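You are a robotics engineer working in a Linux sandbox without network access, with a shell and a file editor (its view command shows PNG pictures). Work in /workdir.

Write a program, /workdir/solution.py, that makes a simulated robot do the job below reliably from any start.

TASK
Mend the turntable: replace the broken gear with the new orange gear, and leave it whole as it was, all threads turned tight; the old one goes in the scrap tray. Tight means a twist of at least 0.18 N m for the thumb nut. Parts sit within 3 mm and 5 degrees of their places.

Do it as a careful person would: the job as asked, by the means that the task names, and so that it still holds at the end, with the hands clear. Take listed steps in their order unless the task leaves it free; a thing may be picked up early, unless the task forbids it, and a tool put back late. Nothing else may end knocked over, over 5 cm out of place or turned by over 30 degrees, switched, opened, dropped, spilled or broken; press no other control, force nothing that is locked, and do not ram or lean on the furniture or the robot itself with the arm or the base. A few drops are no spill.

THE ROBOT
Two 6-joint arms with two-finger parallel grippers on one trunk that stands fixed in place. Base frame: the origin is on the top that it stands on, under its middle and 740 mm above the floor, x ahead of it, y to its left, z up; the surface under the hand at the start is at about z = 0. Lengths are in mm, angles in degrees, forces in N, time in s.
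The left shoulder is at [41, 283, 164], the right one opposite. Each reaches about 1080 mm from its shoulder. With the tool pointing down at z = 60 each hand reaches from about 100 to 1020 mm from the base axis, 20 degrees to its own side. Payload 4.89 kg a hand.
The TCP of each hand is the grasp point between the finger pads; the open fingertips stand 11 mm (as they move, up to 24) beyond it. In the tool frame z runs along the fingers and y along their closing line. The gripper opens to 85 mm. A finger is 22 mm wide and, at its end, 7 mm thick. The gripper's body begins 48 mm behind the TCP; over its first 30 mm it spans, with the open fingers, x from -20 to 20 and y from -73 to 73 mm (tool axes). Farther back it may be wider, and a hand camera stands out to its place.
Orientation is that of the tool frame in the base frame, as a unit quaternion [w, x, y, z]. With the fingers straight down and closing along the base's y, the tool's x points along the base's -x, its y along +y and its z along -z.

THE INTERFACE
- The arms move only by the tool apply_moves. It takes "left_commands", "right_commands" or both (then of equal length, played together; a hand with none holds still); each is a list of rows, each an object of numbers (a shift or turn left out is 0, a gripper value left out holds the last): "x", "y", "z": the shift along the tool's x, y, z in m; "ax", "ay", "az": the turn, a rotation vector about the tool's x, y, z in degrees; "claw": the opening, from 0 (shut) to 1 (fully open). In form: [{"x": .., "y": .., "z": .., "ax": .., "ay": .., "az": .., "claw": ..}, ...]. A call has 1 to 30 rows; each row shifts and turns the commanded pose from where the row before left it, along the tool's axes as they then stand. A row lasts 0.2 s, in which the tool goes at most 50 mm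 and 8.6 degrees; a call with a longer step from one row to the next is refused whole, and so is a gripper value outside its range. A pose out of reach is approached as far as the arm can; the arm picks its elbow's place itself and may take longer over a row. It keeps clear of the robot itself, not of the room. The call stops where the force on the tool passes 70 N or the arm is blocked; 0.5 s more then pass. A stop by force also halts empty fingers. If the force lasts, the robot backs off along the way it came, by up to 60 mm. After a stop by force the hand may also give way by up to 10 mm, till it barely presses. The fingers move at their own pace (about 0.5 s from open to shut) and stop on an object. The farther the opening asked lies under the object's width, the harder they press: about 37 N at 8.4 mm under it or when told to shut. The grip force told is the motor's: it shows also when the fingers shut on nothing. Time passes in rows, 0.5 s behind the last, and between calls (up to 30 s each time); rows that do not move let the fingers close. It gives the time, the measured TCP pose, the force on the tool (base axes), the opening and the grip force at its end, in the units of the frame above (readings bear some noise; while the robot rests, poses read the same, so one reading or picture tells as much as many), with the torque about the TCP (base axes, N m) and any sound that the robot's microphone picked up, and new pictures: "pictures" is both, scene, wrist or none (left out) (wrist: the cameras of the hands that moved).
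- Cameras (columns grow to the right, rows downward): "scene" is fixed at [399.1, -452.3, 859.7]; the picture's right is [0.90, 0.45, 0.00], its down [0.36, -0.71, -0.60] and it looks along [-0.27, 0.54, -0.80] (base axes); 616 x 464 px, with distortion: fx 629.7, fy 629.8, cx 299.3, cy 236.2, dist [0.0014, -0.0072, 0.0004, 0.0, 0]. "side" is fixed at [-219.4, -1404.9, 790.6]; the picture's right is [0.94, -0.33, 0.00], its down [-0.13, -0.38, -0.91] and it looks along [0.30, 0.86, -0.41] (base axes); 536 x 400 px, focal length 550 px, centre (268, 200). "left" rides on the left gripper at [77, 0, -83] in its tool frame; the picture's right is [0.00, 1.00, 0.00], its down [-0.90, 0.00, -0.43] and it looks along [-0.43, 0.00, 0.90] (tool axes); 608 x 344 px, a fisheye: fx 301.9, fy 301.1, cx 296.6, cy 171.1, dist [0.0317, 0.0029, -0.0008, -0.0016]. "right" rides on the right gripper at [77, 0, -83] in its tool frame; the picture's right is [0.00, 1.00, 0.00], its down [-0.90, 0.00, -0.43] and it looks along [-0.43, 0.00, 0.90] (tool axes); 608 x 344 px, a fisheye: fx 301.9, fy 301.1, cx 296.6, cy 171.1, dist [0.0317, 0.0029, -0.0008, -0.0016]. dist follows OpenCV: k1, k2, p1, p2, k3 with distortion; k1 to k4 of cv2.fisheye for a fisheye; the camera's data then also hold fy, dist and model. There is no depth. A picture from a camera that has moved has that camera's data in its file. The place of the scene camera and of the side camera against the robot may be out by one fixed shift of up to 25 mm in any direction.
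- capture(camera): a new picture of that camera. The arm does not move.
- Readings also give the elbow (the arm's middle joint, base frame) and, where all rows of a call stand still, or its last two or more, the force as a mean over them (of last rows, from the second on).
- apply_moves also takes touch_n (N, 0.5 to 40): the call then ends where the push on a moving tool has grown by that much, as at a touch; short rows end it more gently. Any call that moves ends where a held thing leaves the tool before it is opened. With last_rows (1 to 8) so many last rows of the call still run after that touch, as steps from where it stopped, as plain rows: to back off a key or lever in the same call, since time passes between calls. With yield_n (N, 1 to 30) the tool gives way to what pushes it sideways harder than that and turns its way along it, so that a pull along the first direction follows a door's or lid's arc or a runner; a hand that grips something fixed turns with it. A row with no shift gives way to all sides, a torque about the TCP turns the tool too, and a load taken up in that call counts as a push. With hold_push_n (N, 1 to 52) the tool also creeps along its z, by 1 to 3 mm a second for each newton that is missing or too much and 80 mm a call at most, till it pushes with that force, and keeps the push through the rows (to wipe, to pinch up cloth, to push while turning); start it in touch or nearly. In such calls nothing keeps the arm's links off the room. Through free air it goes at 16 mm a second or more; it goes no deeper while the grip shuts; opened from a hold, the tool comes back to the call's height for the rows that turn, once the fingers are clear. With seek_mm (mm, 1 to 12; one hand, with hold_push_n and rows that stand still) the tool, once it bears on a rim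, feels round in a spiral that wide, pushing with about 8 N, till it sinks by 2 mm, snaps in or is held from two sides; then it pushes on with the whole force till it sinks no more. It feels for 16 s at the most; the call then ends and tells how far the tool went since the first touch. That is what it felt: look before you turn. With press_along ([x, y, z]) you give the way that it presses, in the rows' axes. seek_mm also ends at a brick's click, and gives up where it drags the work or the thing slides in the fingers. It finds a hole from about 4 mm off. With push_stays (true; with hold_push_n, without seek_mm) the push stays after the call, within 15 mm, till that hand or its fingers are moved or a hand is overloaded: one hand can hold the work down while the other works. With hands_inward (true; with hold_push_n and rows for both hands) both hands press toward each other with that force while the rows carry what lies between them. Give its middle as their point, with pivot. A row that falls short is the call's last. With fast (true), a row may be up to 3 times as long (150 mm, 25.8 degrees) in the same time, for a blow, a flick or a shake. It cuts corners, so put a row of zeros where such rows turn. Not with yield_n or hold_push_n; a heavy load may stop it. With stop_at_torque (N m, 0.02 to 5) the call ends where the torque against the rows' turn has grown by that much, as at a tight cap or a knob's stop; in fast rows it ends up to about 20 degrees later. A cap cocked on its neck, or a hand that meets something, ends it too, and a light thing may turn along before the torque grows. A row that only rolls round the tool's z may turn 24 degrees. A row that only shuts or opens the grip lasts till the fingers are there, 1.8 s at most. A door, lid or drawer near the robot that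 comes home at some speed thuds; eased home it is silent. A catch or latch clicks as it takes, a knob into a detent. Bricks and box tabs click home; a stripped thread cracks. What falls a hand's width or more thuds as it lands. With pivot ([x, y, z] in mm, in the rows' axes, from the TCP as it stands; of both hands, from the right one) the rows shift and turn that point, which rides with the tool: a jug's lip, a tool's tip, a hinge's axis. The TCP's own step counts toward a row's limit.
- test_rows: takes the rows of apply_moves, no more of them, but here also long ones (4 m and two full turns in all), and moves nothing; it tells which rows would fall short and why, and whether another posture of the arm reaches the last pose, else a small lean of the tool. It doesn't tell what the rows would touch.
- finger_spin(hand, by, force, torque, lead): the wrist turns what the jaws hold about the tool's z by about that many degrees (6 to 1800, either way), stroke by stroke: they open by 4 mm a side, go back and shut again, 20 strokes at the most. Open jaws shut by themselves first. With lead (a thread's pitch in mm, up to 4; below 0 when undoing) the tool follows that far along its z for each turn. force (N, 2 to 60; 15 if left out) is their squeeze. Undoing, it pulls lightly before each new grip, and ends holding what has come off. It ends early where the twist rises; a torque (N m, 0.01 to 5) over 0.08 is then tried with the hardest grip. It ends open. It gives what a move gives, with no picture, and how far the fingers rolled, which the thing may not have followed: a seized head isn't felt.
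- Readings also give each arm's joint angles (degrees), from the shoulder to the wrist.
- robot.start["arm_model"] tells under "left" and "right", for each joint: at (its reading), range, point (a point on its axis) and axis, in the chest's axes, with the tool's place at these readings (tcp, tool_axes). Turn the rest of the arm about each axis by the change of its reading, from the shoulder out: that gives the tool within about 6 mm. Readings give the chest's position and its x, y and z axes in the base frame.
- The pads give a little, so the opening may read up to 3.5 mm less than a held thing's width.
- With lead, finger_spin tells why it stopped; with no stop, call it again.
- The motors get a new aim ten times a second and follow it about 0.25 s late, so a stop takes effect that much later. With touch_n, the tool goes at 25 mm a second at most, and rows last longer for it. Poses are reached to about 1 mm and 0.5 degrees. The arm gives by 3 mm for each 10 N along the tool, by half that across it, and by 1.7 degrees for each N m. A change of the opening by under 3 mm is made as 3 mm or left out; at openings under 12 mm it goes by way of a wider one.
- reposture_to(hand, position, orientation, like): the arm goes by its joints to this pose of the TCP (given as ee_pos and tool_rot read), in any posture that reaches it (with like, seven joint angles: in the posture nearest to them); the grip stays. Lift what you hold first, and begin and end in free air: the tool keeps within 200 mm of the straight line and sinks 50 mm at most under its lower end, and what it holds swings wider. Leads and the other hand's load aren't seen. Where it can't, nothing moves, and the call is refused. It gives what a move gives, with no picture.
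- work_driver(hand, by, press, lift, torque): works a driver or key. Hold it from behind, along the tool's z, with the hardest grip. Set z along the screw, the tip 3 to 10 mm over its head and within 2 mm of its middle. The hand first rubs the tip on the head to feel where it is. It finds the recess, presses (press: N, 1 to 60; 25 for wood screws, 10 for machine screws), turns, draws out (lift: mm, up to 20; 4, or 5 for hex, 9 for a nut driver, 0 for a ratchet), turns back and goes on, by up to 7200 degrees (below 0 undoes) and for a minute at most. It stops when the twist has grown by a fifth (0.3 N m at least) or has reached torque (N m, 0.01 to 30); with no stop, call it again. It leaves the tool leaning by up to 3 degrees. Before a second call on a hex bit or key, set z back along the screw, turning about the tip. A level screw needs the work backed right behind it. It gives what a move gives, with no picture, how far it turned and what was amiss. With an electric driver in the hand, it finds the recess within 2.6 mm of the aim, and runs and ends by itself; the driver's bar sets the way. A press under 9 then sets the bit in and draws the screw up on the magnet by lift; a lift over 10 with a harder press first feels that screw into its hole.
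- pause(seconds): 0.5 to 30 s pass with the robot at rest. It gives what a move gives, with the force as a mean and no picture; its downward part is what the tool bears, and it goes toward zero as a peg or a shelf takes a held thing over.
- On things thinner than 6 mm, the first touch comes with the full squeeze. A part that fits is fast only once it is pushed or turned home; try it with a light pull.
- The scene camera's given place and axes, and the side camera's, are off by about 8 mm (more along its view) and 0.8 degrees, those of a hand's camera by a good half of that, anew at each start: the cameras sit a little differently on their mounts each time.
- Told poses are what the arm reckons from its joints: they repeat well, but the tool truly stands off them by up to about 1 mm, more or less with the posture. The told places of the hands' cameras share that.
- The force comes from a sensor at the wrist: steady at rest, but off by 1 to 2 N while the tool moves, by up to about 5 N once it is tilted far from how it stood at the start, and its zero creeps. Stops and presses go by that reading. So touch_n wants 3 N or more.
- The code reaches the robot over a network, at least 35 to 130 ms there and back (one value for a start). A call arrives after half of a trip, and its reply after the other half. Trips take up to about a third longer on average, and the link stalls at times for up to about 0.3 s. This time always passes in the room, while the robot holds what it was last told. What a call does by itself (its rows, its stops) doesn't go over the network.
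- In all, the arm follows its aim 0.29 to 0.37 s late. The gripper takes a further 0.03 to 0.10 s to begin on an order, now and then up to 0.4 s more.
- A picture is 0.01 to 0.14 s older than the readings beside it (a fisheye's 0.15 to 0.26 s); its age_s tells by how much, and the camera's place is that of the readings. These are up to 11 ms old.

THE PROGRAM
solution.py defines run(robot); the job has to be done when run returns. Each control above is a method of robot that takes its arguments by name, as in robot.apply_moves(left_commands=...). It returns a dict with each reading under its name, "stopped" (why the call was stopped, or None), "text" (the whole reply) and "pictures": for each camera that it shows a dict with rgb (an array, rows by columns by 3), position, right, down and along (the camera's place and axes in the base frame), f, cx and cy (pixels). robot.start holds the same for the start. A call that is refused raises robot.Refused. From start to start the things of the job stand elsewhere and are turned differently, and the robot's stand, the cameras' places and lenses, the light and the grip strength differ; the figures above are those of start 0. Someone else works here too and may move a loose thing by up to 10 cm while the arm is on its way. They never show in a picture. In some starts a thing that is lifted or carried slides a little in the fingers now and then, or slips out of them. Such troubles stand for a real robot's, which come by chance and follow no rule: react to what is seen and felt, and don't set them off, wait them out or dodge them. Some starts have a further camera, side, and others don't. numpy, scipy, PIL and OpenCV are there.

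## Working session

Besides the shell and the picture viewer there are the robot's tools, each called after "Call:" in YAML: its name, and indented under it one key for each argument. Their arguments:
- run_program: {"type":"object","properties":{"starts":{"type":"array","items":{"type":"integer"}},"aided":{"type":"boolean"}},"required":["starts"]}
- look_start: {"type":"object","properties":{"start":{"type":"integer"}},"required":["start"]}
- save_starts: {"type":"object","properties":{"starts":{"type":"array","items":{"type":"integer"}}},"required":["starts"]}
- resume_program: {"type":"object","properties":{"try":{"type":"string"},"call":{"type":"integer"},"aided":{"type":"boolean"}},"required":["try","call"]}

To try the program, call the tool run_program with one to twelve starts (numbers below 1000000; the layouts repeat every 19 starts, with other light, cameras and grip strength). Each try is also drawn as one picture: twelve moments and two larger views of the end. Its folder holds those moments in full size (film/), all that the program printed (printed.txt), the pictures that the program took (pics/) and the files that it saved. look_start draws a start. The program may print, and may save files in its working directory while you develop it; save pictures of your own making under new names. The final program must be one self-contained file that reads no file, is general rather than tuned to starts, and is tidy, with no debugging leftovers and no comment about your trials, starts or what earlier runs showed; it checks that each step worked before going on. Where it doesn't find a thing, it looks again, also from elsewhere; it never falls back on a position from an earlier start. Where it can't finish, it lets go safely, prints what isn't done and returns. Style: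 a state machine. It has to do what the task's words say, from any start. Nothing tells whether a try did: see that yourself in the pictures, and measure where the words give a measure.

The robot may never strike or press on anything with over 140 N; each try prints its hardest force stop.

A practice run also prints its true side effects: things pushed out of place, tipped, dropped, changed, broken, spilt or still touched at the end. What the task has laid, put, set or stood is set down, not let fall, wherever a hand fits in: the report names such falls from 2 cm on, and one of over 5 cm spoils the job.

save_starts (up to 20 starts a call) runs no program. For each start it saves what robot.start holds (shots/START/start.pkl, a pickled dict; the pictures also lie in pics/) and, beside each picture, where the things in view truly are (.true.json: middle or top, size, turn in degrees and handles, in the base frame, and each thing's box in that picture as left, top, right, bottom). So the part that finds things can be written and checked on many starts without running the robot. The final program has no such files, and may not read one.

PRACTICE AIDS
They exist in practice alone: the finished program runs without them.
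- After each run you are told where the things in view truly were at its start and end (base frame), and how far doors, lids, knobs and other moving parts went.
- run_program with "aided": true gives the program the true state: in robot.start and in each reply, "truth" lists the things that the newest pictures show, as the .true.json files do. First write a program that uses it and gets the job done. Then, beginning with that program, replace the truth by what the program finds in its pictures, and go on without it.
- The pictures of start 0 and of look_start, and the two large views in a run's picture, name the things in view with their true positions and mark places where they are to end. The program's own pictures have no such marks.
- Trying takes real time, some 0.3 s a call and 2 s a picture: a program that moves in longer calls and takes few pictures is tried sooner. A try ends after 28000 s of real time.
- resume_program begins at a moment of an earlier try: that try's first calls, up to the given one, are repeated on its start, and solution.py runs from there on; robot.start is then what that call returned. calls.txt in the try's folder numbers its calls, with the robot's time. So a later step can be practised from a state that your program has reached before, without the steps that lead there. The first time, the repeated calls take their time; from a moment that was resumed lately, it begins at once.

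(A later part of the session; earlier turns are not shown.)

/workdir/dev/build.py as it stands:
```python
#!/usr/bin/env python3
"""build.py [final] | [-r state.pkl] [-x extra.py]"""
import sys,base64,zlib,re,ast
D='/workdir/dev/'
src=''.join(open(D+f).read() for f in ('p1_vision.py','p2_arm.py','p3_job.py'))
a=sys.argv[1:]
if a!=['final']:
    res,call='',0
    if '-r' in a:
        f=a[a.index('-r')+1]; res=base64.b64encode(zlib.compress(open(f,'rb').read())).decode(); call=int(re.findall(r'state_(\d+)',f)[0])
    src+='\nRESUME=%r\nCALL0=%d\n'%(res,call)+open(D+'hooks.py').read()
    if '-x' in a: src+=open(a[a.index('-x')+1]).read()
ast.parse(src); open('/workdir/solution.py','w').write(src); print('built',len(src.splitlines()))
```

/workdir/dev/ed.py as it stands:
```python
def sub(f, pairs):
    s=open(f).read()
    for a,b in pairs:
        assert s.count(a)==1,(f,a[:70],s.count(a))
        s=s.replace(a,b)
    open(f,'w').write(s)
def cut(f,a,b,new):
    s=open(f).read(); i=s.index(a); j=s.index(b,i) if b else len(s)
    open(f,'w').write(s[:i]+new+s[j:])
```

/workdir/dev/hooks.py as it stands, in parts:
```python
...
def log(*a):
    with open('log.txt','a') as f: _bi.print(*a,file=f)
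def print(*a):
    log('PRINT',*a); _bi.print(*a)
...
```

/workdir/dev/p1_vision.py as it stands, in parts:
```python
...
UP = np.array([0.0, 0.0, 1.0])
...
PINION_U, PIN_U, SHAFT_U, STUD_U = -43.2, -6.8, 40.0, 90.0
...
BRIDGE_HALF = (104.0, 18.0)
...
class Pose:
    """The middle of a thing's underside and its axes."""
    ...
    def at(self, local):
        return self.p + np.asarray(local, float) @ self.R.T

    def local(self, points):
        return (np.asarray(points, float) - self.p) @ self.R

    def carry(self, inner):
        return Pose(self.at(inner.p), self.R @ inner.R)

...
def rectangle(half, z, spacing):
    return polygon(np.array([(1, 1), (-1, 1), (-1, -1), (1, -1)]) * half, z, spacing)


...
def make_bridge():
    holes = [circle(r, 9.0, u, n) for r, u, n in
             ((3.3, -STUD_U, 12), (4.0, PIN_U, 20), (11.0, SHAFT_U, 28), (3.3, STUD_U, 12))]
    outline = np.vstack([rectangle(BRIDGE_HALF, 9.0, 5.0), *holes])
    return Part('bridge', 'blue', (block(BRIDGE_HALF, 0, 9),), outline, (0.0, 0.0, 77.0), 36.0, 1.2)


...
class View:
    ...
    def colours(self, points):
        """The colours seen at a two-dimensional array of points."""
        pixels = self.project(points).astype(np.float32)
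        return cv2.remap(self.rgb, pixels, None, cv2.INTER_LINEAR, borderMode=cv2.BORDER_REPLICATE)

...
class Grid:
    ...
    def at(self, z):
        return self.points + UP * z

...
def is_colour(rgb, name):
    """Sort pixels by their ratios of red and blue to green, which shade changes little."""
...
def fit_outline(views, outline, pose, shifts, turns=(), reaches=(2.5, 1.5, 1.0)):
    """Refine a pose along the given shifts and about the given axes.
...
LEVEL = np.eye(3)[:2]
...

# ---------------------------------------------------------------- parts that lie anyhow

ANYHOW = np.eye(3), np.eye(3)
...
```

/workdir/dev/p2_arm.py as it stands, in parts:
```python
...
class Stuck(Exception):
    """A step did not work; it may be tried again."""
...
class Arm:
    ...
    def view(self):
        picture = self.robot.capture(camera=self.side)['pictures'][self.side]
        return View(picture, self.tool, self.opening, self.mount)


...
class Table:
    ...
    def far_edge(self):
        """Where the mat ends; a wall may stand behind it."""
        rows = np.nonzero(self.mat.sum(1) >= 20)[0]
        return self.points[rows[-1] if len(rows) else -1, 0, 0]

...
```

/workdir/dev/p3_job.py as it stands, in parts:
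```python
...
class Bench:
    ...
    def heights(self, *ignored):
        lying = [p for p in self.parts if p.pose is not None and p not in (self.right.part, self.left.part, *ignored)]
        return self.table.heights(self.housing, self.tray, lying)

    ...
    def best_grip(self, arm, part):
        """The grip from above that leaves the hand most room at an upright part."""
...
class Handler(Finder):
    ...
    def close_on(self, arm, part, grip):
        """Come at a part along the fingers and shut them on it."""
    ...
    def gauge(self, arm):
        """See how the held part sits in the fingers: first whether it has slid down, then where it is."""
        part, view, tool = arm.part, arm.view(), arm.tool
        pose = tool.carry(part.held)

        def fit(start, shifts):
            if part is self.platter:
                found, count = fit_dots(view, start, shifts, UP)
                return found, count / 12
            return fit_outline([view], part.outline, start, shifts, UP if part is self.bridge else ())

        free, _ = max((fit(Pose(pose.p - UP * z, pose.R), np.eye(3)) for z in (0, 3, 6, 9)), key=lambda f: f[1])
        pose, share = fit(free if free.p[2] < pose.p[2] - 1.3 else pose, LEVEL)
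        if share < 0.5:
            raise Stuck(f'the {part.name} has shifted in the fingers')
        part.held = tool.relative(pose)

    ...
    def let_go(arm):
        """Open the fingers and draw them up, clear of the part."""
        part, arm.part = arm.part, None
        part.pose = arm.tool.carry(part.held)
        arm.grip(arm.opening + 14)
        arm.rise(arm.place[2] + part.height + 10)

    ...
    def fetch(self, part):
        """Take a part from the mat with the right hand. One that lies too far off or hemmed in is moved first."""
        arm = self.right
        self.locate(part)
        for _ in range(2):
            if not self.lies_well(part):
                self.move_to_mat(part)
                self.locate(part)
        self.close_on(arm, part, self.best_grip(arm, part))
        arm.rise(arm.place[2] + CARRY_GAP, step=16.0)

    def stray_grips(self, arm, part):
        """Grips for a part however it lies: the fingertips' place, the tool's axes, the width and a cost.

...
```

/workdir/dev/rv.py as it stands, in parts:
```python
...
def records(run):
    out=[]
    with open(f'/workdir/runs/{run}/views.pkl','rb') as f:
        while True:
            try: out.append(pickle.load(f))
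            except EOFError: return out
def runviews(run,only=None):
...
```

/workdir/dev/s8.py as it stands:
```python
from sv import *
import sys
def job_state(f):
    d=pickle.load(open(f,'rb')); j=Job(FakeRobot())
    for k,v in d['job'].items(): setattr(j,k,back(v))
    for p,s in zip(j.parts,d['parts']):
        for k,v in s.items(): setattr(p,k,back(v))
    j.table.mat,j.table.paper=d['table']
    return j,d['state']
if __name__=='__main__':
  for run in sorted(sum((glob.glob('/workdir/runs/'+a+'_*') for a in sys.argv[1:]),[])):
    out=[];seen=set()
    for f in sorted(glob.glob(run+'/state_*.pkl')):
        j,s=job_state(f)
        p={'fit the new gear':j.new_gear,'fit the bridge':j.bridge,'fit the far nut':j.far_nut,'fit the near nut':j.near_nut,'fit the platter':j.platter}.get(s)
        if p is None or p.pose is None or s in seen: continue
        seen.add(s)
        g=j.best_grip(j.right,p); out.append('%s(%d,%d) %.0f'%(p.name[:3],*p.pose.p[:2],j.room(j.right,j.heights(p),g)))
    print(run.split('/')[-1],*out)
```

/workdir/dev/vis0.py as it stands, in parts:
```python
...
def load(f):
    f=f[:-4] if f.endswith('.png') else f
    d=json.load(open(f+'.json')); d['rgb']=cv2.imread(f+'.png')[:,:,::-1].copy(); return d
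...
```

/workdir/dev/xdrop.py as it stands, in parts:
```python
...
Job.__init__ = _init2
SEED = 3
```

View /workdir/pics/v.png

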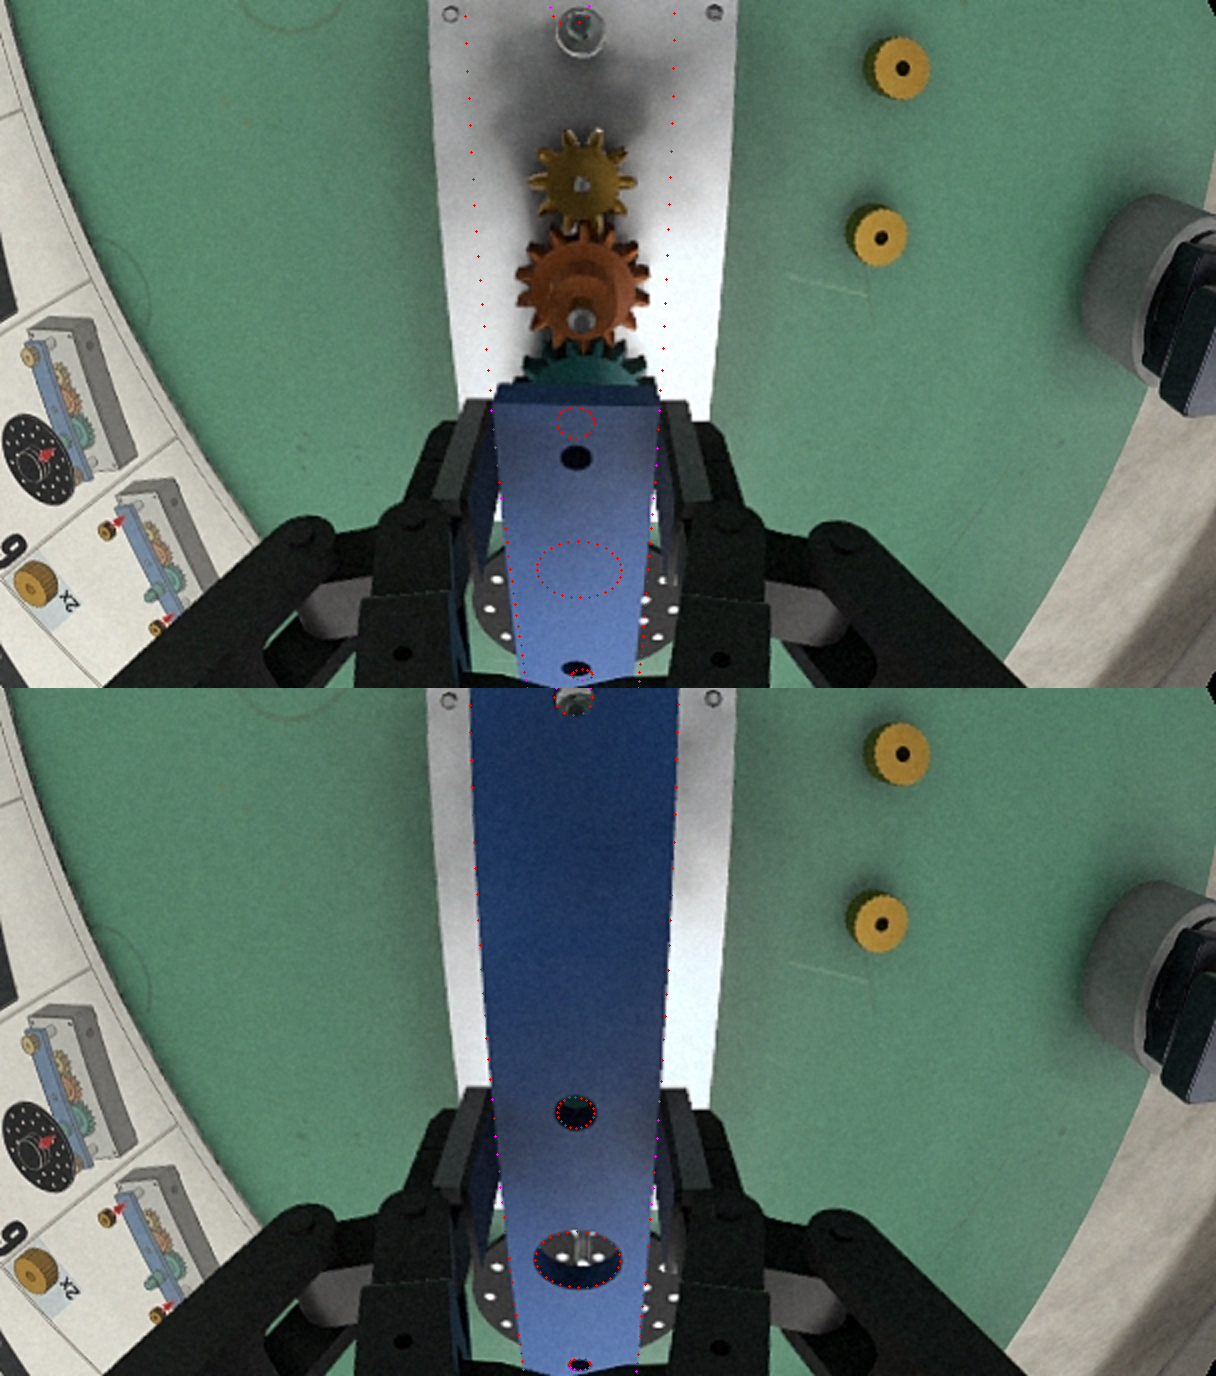

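```bash
cd /workdir/dev; cat > s9.py <<'EOF'
from sv import *
b=make_bridge(); holes=b.outline[len(rectangle(BRIDGE_HALF,9.0,5.0)):]
for run in sorted(glob.glob('/workdir/runs/01[57]_*')):
    run=run.split('/')[-1]
    ns=[r[0] for r in records(run) if r[7] and r[7][0]=='bridge']
    for n,v in runviews(run,only=ns).items():
        pose=v.tool.carry(Pose(*v.held[1:])); out=[]
        free,_=max((fit_outline([v],b.outline,Pose(pose.p-UP*z,pose.R),np.eye(3),UP) for z in (0,3,6,9)),key=lambda f:f[1])
        start=free if free.p[2]<pose.p[2]-1.3 else pose
        for du in (0,3,-3,6,-6,10,-10,20,47,-47,83,-83):
            p,s=fit_outline([v],b.outline,Pose(start.at((du,0,0)),start.R),LEVEL,UP)
            q,t=fit_outline([v],holes,p,LEVEL,(),(1.0,))
            out.append('%d:%.0f/%.0f'%(round(start.local(p.p)[0]),s*100,t*100))
        print(run[-2:],'dz%.1f'%(free.p[2]-pose.p[2]),*out)
EOF
python3 s9.py
```

```text
Traceback (most recent call last):
  File "/workdir/dev/s9.py", line 7, in <module>
    pose=v.tool.carry(Pose(*v.held[1:])); out=[]
                            ~~~~~~^^^^
TypeError: 'NoneType' object is not subscriptable
```

```bash
cd /workdir/dev; sed -i 's/only=ns)/only=ns or [-1])/' s9.py; python3 s9.py
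```

```text
39 dz-3.5 0:82/70 0:81/70 0:82/67 6:60/25 -8:57/17 11:56/10 -9:58/30 20:56/23 47:52/25 -46:52/18 82:51/0 -84:55/31
40 dz0.4 0:75/55 0:74/57 0:75/55 8:56/0 -9:60/18 8:54/0 -9:60/18 22:46/0 45:54/0 -45:44/0 84:52/0 -84:47/0
41 dz0.4 1:74/56 1:74/58 0:73/58 6:62/29 -8:62/15 8:59/29 -10:63/29 18:59/18 47:63/31 -47:48/20 82:73/0 -84:49/0
42 dz0.3 1:76/60 1:77/60 0:77/46 9:62/30 -7:60/17 11:56/14 -9:68/31 21:60/23 45:57/0 -48:48/15 82:59/0 -83:49/22
43 dz-2.7 0:82/52 -1:79/54 -1:79/54 8:53/0 -9:60/21 10:53/0 -9:60/21 22:46/0 46:51/0 -46:41/0 84:51/0 -83:0/0
44 dz0.3 1:81/61 1:81/61 1:81/61 7:53/0 -6:56/0 8:51/0 -10:57/0 21:47/0 45:51/31 -47:43/0 85:63/0 -84:45/0
45 dz0.2 1:79/65 1:79/62 0:75/60 7:60/21 -9:67/31 11:64/23 -9:69/31 20:56/15 46:57/27 -47:47/15 82:62/0 -83:62/25
46 dz0.4 1:77/58 1:77/58 0:73/48 6:53/0 -8:58/0 8:50/0 -10:61/0 19:50/0 46:55/0 -47:44/0 82:67/0 -83:42/0
47 dz0.7 1:76/55 1:74/53 1:75/58 4:59/12 -9:59/0 9:55/0 -9:58/18 20:49/0 45:54/19 -48:47/0 82:51/0 -83:48/0
48 dz0.3 0:78/59 0:83/59 0:78/59 7:63/25 -5:72/35 9:62/28 -9:69/47 20:60/27 45:66/33 -47:51/22 84:66/37 -84:51/21
49 dz0.4 1:72/55 1:72/55 0:73/47 5:54/18 -9:59/21 9:54/12 -10:64/23 22:53/0 48:57/0 -48:46/0 82:67/0 -85:44/0
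31 dz0.1 0:84/70 0:84/70 0:79/70 8:65/43 -5:61/23 9:65/40 -8:68/33 20:59/30 46:68/44 -47:57/32 84:76/60 -84:64/40
32 dz0.4 0:78/60 0:78/51 0:79/58 9:61/20 -6:66/25 9:61/23 -10:67/33 22:57/33 47:59/0 -46:56/18 84:68/0 -84:54/39
33 dz0.2 1:73/52 1:73/54 1:73/54 3:64/25 -9:70/38 10:61/23 -9:69/38 21:59/20 49:63/25 -47:50/17 82:66/0 -83:52/25
34 dz0.5 1:76/61 1:76/63 1:76/63 5:56/11 -9:58/0 11:55/0 -9:58/0 19:52/0 45:57/0 -48:45/0 82:51/0 -84:45/0
35 dz-0.2 0:81/58 1:71/46 0:81/58 7:62/21 -5:53/15 13:57/0 -10:53/13 22:53/0 44:55/21 -46:44/0 82:54/22 -82:36/0
50 dz0.6 -1:44/33 3:48/37 -2:52/41 5:51/37 -6:48/37 9:49/40 -8:49/27 20:52/38 46:50/29 -46:42/28 82:63/38 -84:38/43
50 dz0.4 0:69/55 0:72/55 1:77/53 8:66/40 -5:71/45 9:70/40 -9:68/43 20:60/30 47:62/31 -47:58/35 82:51/0 -85:67/38
51 dz0.4 1:75/54 1:75/56 1:75/58 2:66/63 -9:64/0 9:55/0 -9:64/0 20:46/0 47:52/0 -45:44/0 82:57/0 -84:46/0
52 dz0.3 -1:72/50 0:72/45 -1:72/50 8:54/10 -8:55/0 10:50/0 -10:63/21 22:47/0 49:56/0 -47:46/0 84:66/0 -85:44/0
53 dz0.4 1:75/48 1:75/48 1:75/48 9:55/0 -8:54/0 9:56/13 -10:63/24 21:43/0 49:55/0 -46:42/0 82:51/0 -84:43/0
54 dz0.2 0:78/58 4:70/38 0:78/58 7:65/29 -8:55/15 7:67/27 -8:55/13 21:51/0 46:54/17 -46:45/17 82:52/0 -81:39/0
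55 dz0.3 1:75/56 1:75/56 1:75/56 5:57/23 -8:66/31 12:60/27 -10:69/38 21:48/12 48:59/0 -47:51/18 82:66/0 -83:53/28
56 dz0.7 0:73/45 1:72/42 0:73/45 5:64/32 -9:69/40 9:67/35 -9:66/37 20:58/18 49:65/28 -47:59/42 82:60/19 -84:61/39
```

```bash
cd /workdir/dev; cat > s9.py <<'EOF'
from sv import *
b=make_bridge()
P=np.array([[(SHAFT_U+u,v,z) for v in (-2,0,2)] for u,z in ((-14.5,9),(0,4.5),(14.5,9))])
for run in sorted(glob.glob('/workdir/runs/01[0457]_*')):
    run=run.split('/')[-1]
    ns=[r[0] for r in records(run) if r[7] and r[7][0]=='bridge']
    for n,v in runviews(run,only=ns or [-1]).items():
        pose=v.tool.carry(Pose(*v.held[1:])); out=[]
        free,_=max((fit_outline([v],b.outline,Pose(pose.p-UP*z,pose.R),np.eye(3),UP) for z in (0,3,6,9)),key=lambda f:f[1])
        start=free if free.p[2]<pose.p[2]-1.3 else pose
        p,s=fit_outline([v],b.outline,start,LEVEL,UP)
        rgb=v.colours(p.at(P)).mean(1)+6
        print(run[-2:],np.round(np.log(rgb[:,2]/rgb[:,1]),2),np.round(np.log(rgb[:,2]/rgb[:,0]),2),is_colour(rgb-6,'blue').astype(int),end=' | ')
    if int(run[-1])%2: print()
EOF
python3 s9.py | sed 's/  */ /g'
```

```text
t1 [0.48 0.02 0.49] [0.96 0.08 1. ] [1 0 1] | 
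11 [ 0.43 -0.06 0.43] [0.85 0.02 0.85] [1 0 1] | 
12 [ 0.3 -0.03 0.33] [ 0.52 -0. 0.59] [1 0 1] | 15 [ 0.41 -0.04 0.43] [ 0.83 -0.05 0.86] [1 0 1] | 
16 [0.42 0.14 0.43] [0.85 0.77 0.86] [1 0 1] | 17 [ 0.28 -0.1 0.31] [ 0.45 -0.02 0.54] [1 0 1] | 
18 [ 0.32 -0.08 0.34] [0.5 0.04 0.56] [1 0 1] | t2 [ 0.26 -0.11 0.31] [ 0.43 -0.02 0.53] [1 0 1] | t4 [0.35 0.01 0.36] [0.6 0.1 0.65] [1 0 1] | t5 [ 0.47 -0.03 0.47] [0.9 0.05 0.9 ] [1 0 1] | 
t6 [0.48 0.01 0.49] [0.94 0.05 0.97] [1 0 1] | t9 [ 0.27 -0.04 0.29] [0.41 0.17 0.48] [1 0 1] | t9 [ 0.26 -0.03 0.28] [ 0.4 -0.01 0.48] [1 0 1] | 
19 [ 0.43 -0.06 0.44] [ 0.8 -0.03 0.85] [1 0 1] | 
20 [0.34 0.02 0.4 ] [0.55 0.05 0.63] [1 0 1] | 21 [0.38 0.04 0.41] [0.66 0.22 0.75] [1 0 1] | 
22 [ 0.33 -0.06 0.35] [ 0.55 -0.01 0.59] [1 0 1] | 23 [ 0.33 -0.03 0.36] [0.54 0.09 0.62] [1 0 1] | 

26 [ 0.32 -0.06 0.36] [0.54 0.05 0.62] [1 0 1] | 27 [0.37 0.03 0.38] [0.63 0.09 0.67] [1 0 1] | 
28 [ 0.45 -0.07 0.45] [0.85 0.04 0.87] [1 0 1] | 29 [ 0.31 -0.04 0.34] [0.51 0.06 0.58] [1 0 1] | 
30 [ 0.28 -0.07 0.3 ] [ 0.41 -0.03 0.47] [1 0 1] | 39 [ 0.3 -0. 0.32] [0.54 0.05 0.61] [1 0 1] | 
40 [ 0.31 -0.06 0.32] [0.46 0.01 0.54] [1 0 1] | 41 [ 0.28 -0.07 0.3 ] [0.44 0.02 0.52] [1 0 1] | 
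42 [ 0.28 -0.08 0.3 ] [0.48 0.02 0.55] [1 0 1] | 43 [ 0.3 -0.05 0.34] [0.47 0.07 0.56] [1 0 1] | 
44 [0.47 0.01 0.46] [0.9 0.03 0.92] [1 0 1] | 45 [ 0.29 -0.1 0.31] [0.47 0.02 0.55] [1 0 1] | 
46 [ 0.3 -0.02 0.33] [0.5 0. 0.59] [1 0 1] | 47 [0.34 0. 0.37] [0.56 0.03 0.63] [1 0 1] | 
48 [ 0.31 -0.05 0.31] [0.49 0.03 0.53] [1 0 1] | 49 [ 0.27 -0.11 0.29] [ 0.41 -0.04 0.48] [1 0 1] | 
31 [ 0.27 -0.08 0.28] [ 0.44 -0.11 0.49] [1 0 1] | 
32 [ 0.24 -0.12 0.28] [ 0.44 -0.03 0.51] [1 0 1] | 33 [ 0.25 -0.12 0.29] [ 0.39 -0.02 0.49] [0 0 1] | 
34 [ 0.3 -0.01 0.33] [0.52 0.02 0.58] [1 0 1] | 35 [ 0.41 -0.35 0.37] [ 0.81 -0.7 0.68] [1 0 1] | 
50 [0.33 0.34 0.35] [0.53 0.54 0.58] [1 1 1] | 50 [ 0.33 -0. 0.35] [0.52 0. 0.57] [1 0 1] | 51 [ 0.26 -0.12 0.29] [ 0.4 -0.07 0.48] [0 0 1] | 
52 [ 0.24 -0.12 0.29] [ 0.34 -0.1 0.44] [0 0 1] | 53 [ 0.34 -0.01 0.35] [0.54 0. 0.6 ] [1 0 1] | 
54 [ 0.53 -0.65 0.51] [ 1.08 -1.23 1.05] [1 0 1] | 55 [ 0.35 -0.01 0.37] [0.59 0.14 0.66] [1 0 1] | 
56 [ 0.3 -0.06 0.32] [0.52 0.07 0.58] [1 0 1] | 
```

```bash
cd /workdir/dev; python3 - <<'EOF'
from ed import *
sub('p1_vision.py',[
('''# ---------------------------------------------------------------- parts that lie anyhow
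''','''def shows_shaft_hole(view, bridge):
    """Whether the bridge's big hole shows where this pose has it; its long edges look alike all along."""
    spots = [[(SHAFT_U + u, v, z) for v in (-2, 0, 2)] for u, z in ((-14.5, 9.0), (0.0, 4.5), (14.5, 9.0))]
    rgb = view.colours(bridge.at(spots)).mean(1) + 6.0
    before, hole, after = np.log(rgb[:, 2] / rgb[:, 1])
    return min(before, after) > hole + 0.15


# ---------------------------------------------------------------- parts that lie anyhow
'''),
])
sub('p3_job.py',[
('''        if share < 0.5:
            raise Stuck(f'the {part.name} has shifted''','''        if share < 0.5 or part is self.bridge and not shows_shaft_hole(view, pose):
            raise Stuck(f'the {part.name} has shifted'''),
('''        self.close_on(arm, part, self.best_grip(arm, part))
''','''        self.close_on(arm, part, self.best_grip(arm, part))
        if part is self.bridge and not shows_shaft_hole(arm.view(), part.pose):
            self.let_go(arm)
            raise Stuck('the bridge no longer lies where it was seen')
'''),
])
EOF
python3 build.py; python3 lint.py
```

```text
built 1947
undefined {'EXTRA'}
self attrs set()
unused ['job', 'arms', 'Refused']
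long [961] lines 1840
```

```bash
cd /workdir/dev; cat > s10.py <<'EOF'
from sv import *
from s8 import job_state
rows=[]
for s in range(19):
    T={t['name']:t for f in glob.glob(f'/workdir/shots/{s}/pics/*.true.json') for t in json.load(open(f))['things' if 0 else slice(None)] if 'centre' in t} if 0 else None
for run in sorted(glob.glob('/workdir/runs/01[57]_*')):
    fs=sorted(glob.glob(run+'/state_*.pkl')); j,s=job_state(fs[3])
    m=j.table.mat; P=j.table.points
    print(run[-2:],j.housing.p[:2].round(),'far',j.table.far_edge(),'x',P[m][:,0].min(),'y',P[m][:,1].min(),P[m][:,1].max(),end=' | ')
ims=[]
for run in ('015_start38','015_start43','017_start54','017_start52','015_start41','017_start53'):
    fs=sorted(glob.glob('/workdir/runs/'+run+'/state_*.pkl')); j,s=job_state(fs[7]); H=j.heights()
    im=np.zeros(H.shape+(3,),np.uint8); im[j.table.mat]=(60,140,60); im[H>0]=np.stack([np.clip(H[H>0]+80,0,255)]*3,-1)
    ims.append(cv2.resize(im[::-1,::-1][:,30:-30],None,fx=1.5,fy=1.5,interpolation=cv2.INTER_NEAREST))
cv2.imwrite('/workdir/pics/v.png',np.vstack([np.hstack(ims[:3]),np.hstack(ims[3:])]))
EOF
python3 s10.py
```

```text
38 [220.   1.] far 776.0 x -4.0 y -696.0 696.0 | 39 [270.  50.] far 776.0 x -4.0 y -656.0 696.0 | 40 [220. 200.] far 776.0 x -4.0 y -524.0 696.0 | 41 [220. 149.] far 752.0 x 8.0 y -596.0 696.0 | 42 [270. 150.] far 776.0 x 0.0 y -592.0 696.0 | 43 [220.   0.] far 748.0 x 4.0 y -696.0 696.0 | 44 [320.  50.] far 776.0 x 4.0 y -652.0 696.0 | 45 [269. 150.] far 776.0 x 4.0 y -596.0 696.0 | 46 [320.  50.] far 776.0 x 12.0 y -652.0 696.0 | 47 [220.  50.] far 748.0 x -4.0 y -652.0 696.0 | 48 [320. 199.] far 776.0 x 8.0 y -584.0 696.0 | 49 [320. 100.] far 776.0 x 4.0 y -604.0 696.0 | 31 [320.   0.] far 776.0 x 8.0 y -696.0 696.0 | 32 [320. 100.] far 776.0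 x -4.0 y -604.0 696.0 | 33 [220. 100.] far 752.0 x 0.0 y -604.0 696.0 | 34 [320.   0.] far 776.0 x 0.0 y -696.0 696.0 | 35 [220.  -0.] far 748.0 x -4.0 y -696.0 696.0 | 50 [320.   0.] far 776.0 x 8.0 y -696.0 696.0 | 51 [320. 100.] far 776.0 x 8.0 y -612.0 696.0 | 52 [220. 100.] far 748.0 x 16.0 y -604.0 696.0 | 53 [320.  -1.] far 776.0 x 16.0 y -696.0 696.0 | 54 [219.  -0.] far 748.0 x -4.0 y -696.0 696.0 | 55 [270.  50.] far 776.0 x 12.0 y -652.0 696.0 | 56 [319. 100.] far 776.0 x -4.0 y -672.0 696.0 | 
```

View /workdir/pics/v.png

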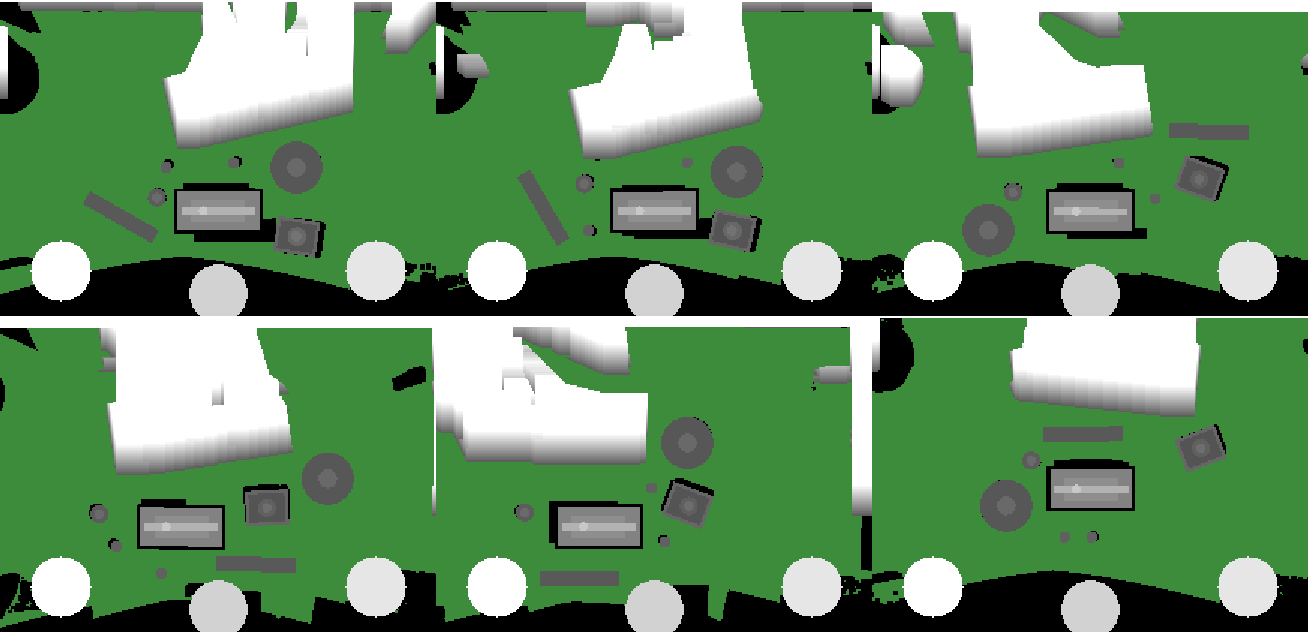

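```bash
cd /workdir/dev; sed -i 's/^SEED = 3/SEED = 4/; s/^DROP_P, DROP_MAX = .*/DROP_P, DROP_MAX = {"platter":0.25,"near nut":0.3,"far nut":0.3,"bridge":0.4,"broken gear":0.6,"new gear":0.6}, 1/' xdrop.py; python3 build.py -x xdrop.py
```

```text
built 1978
```

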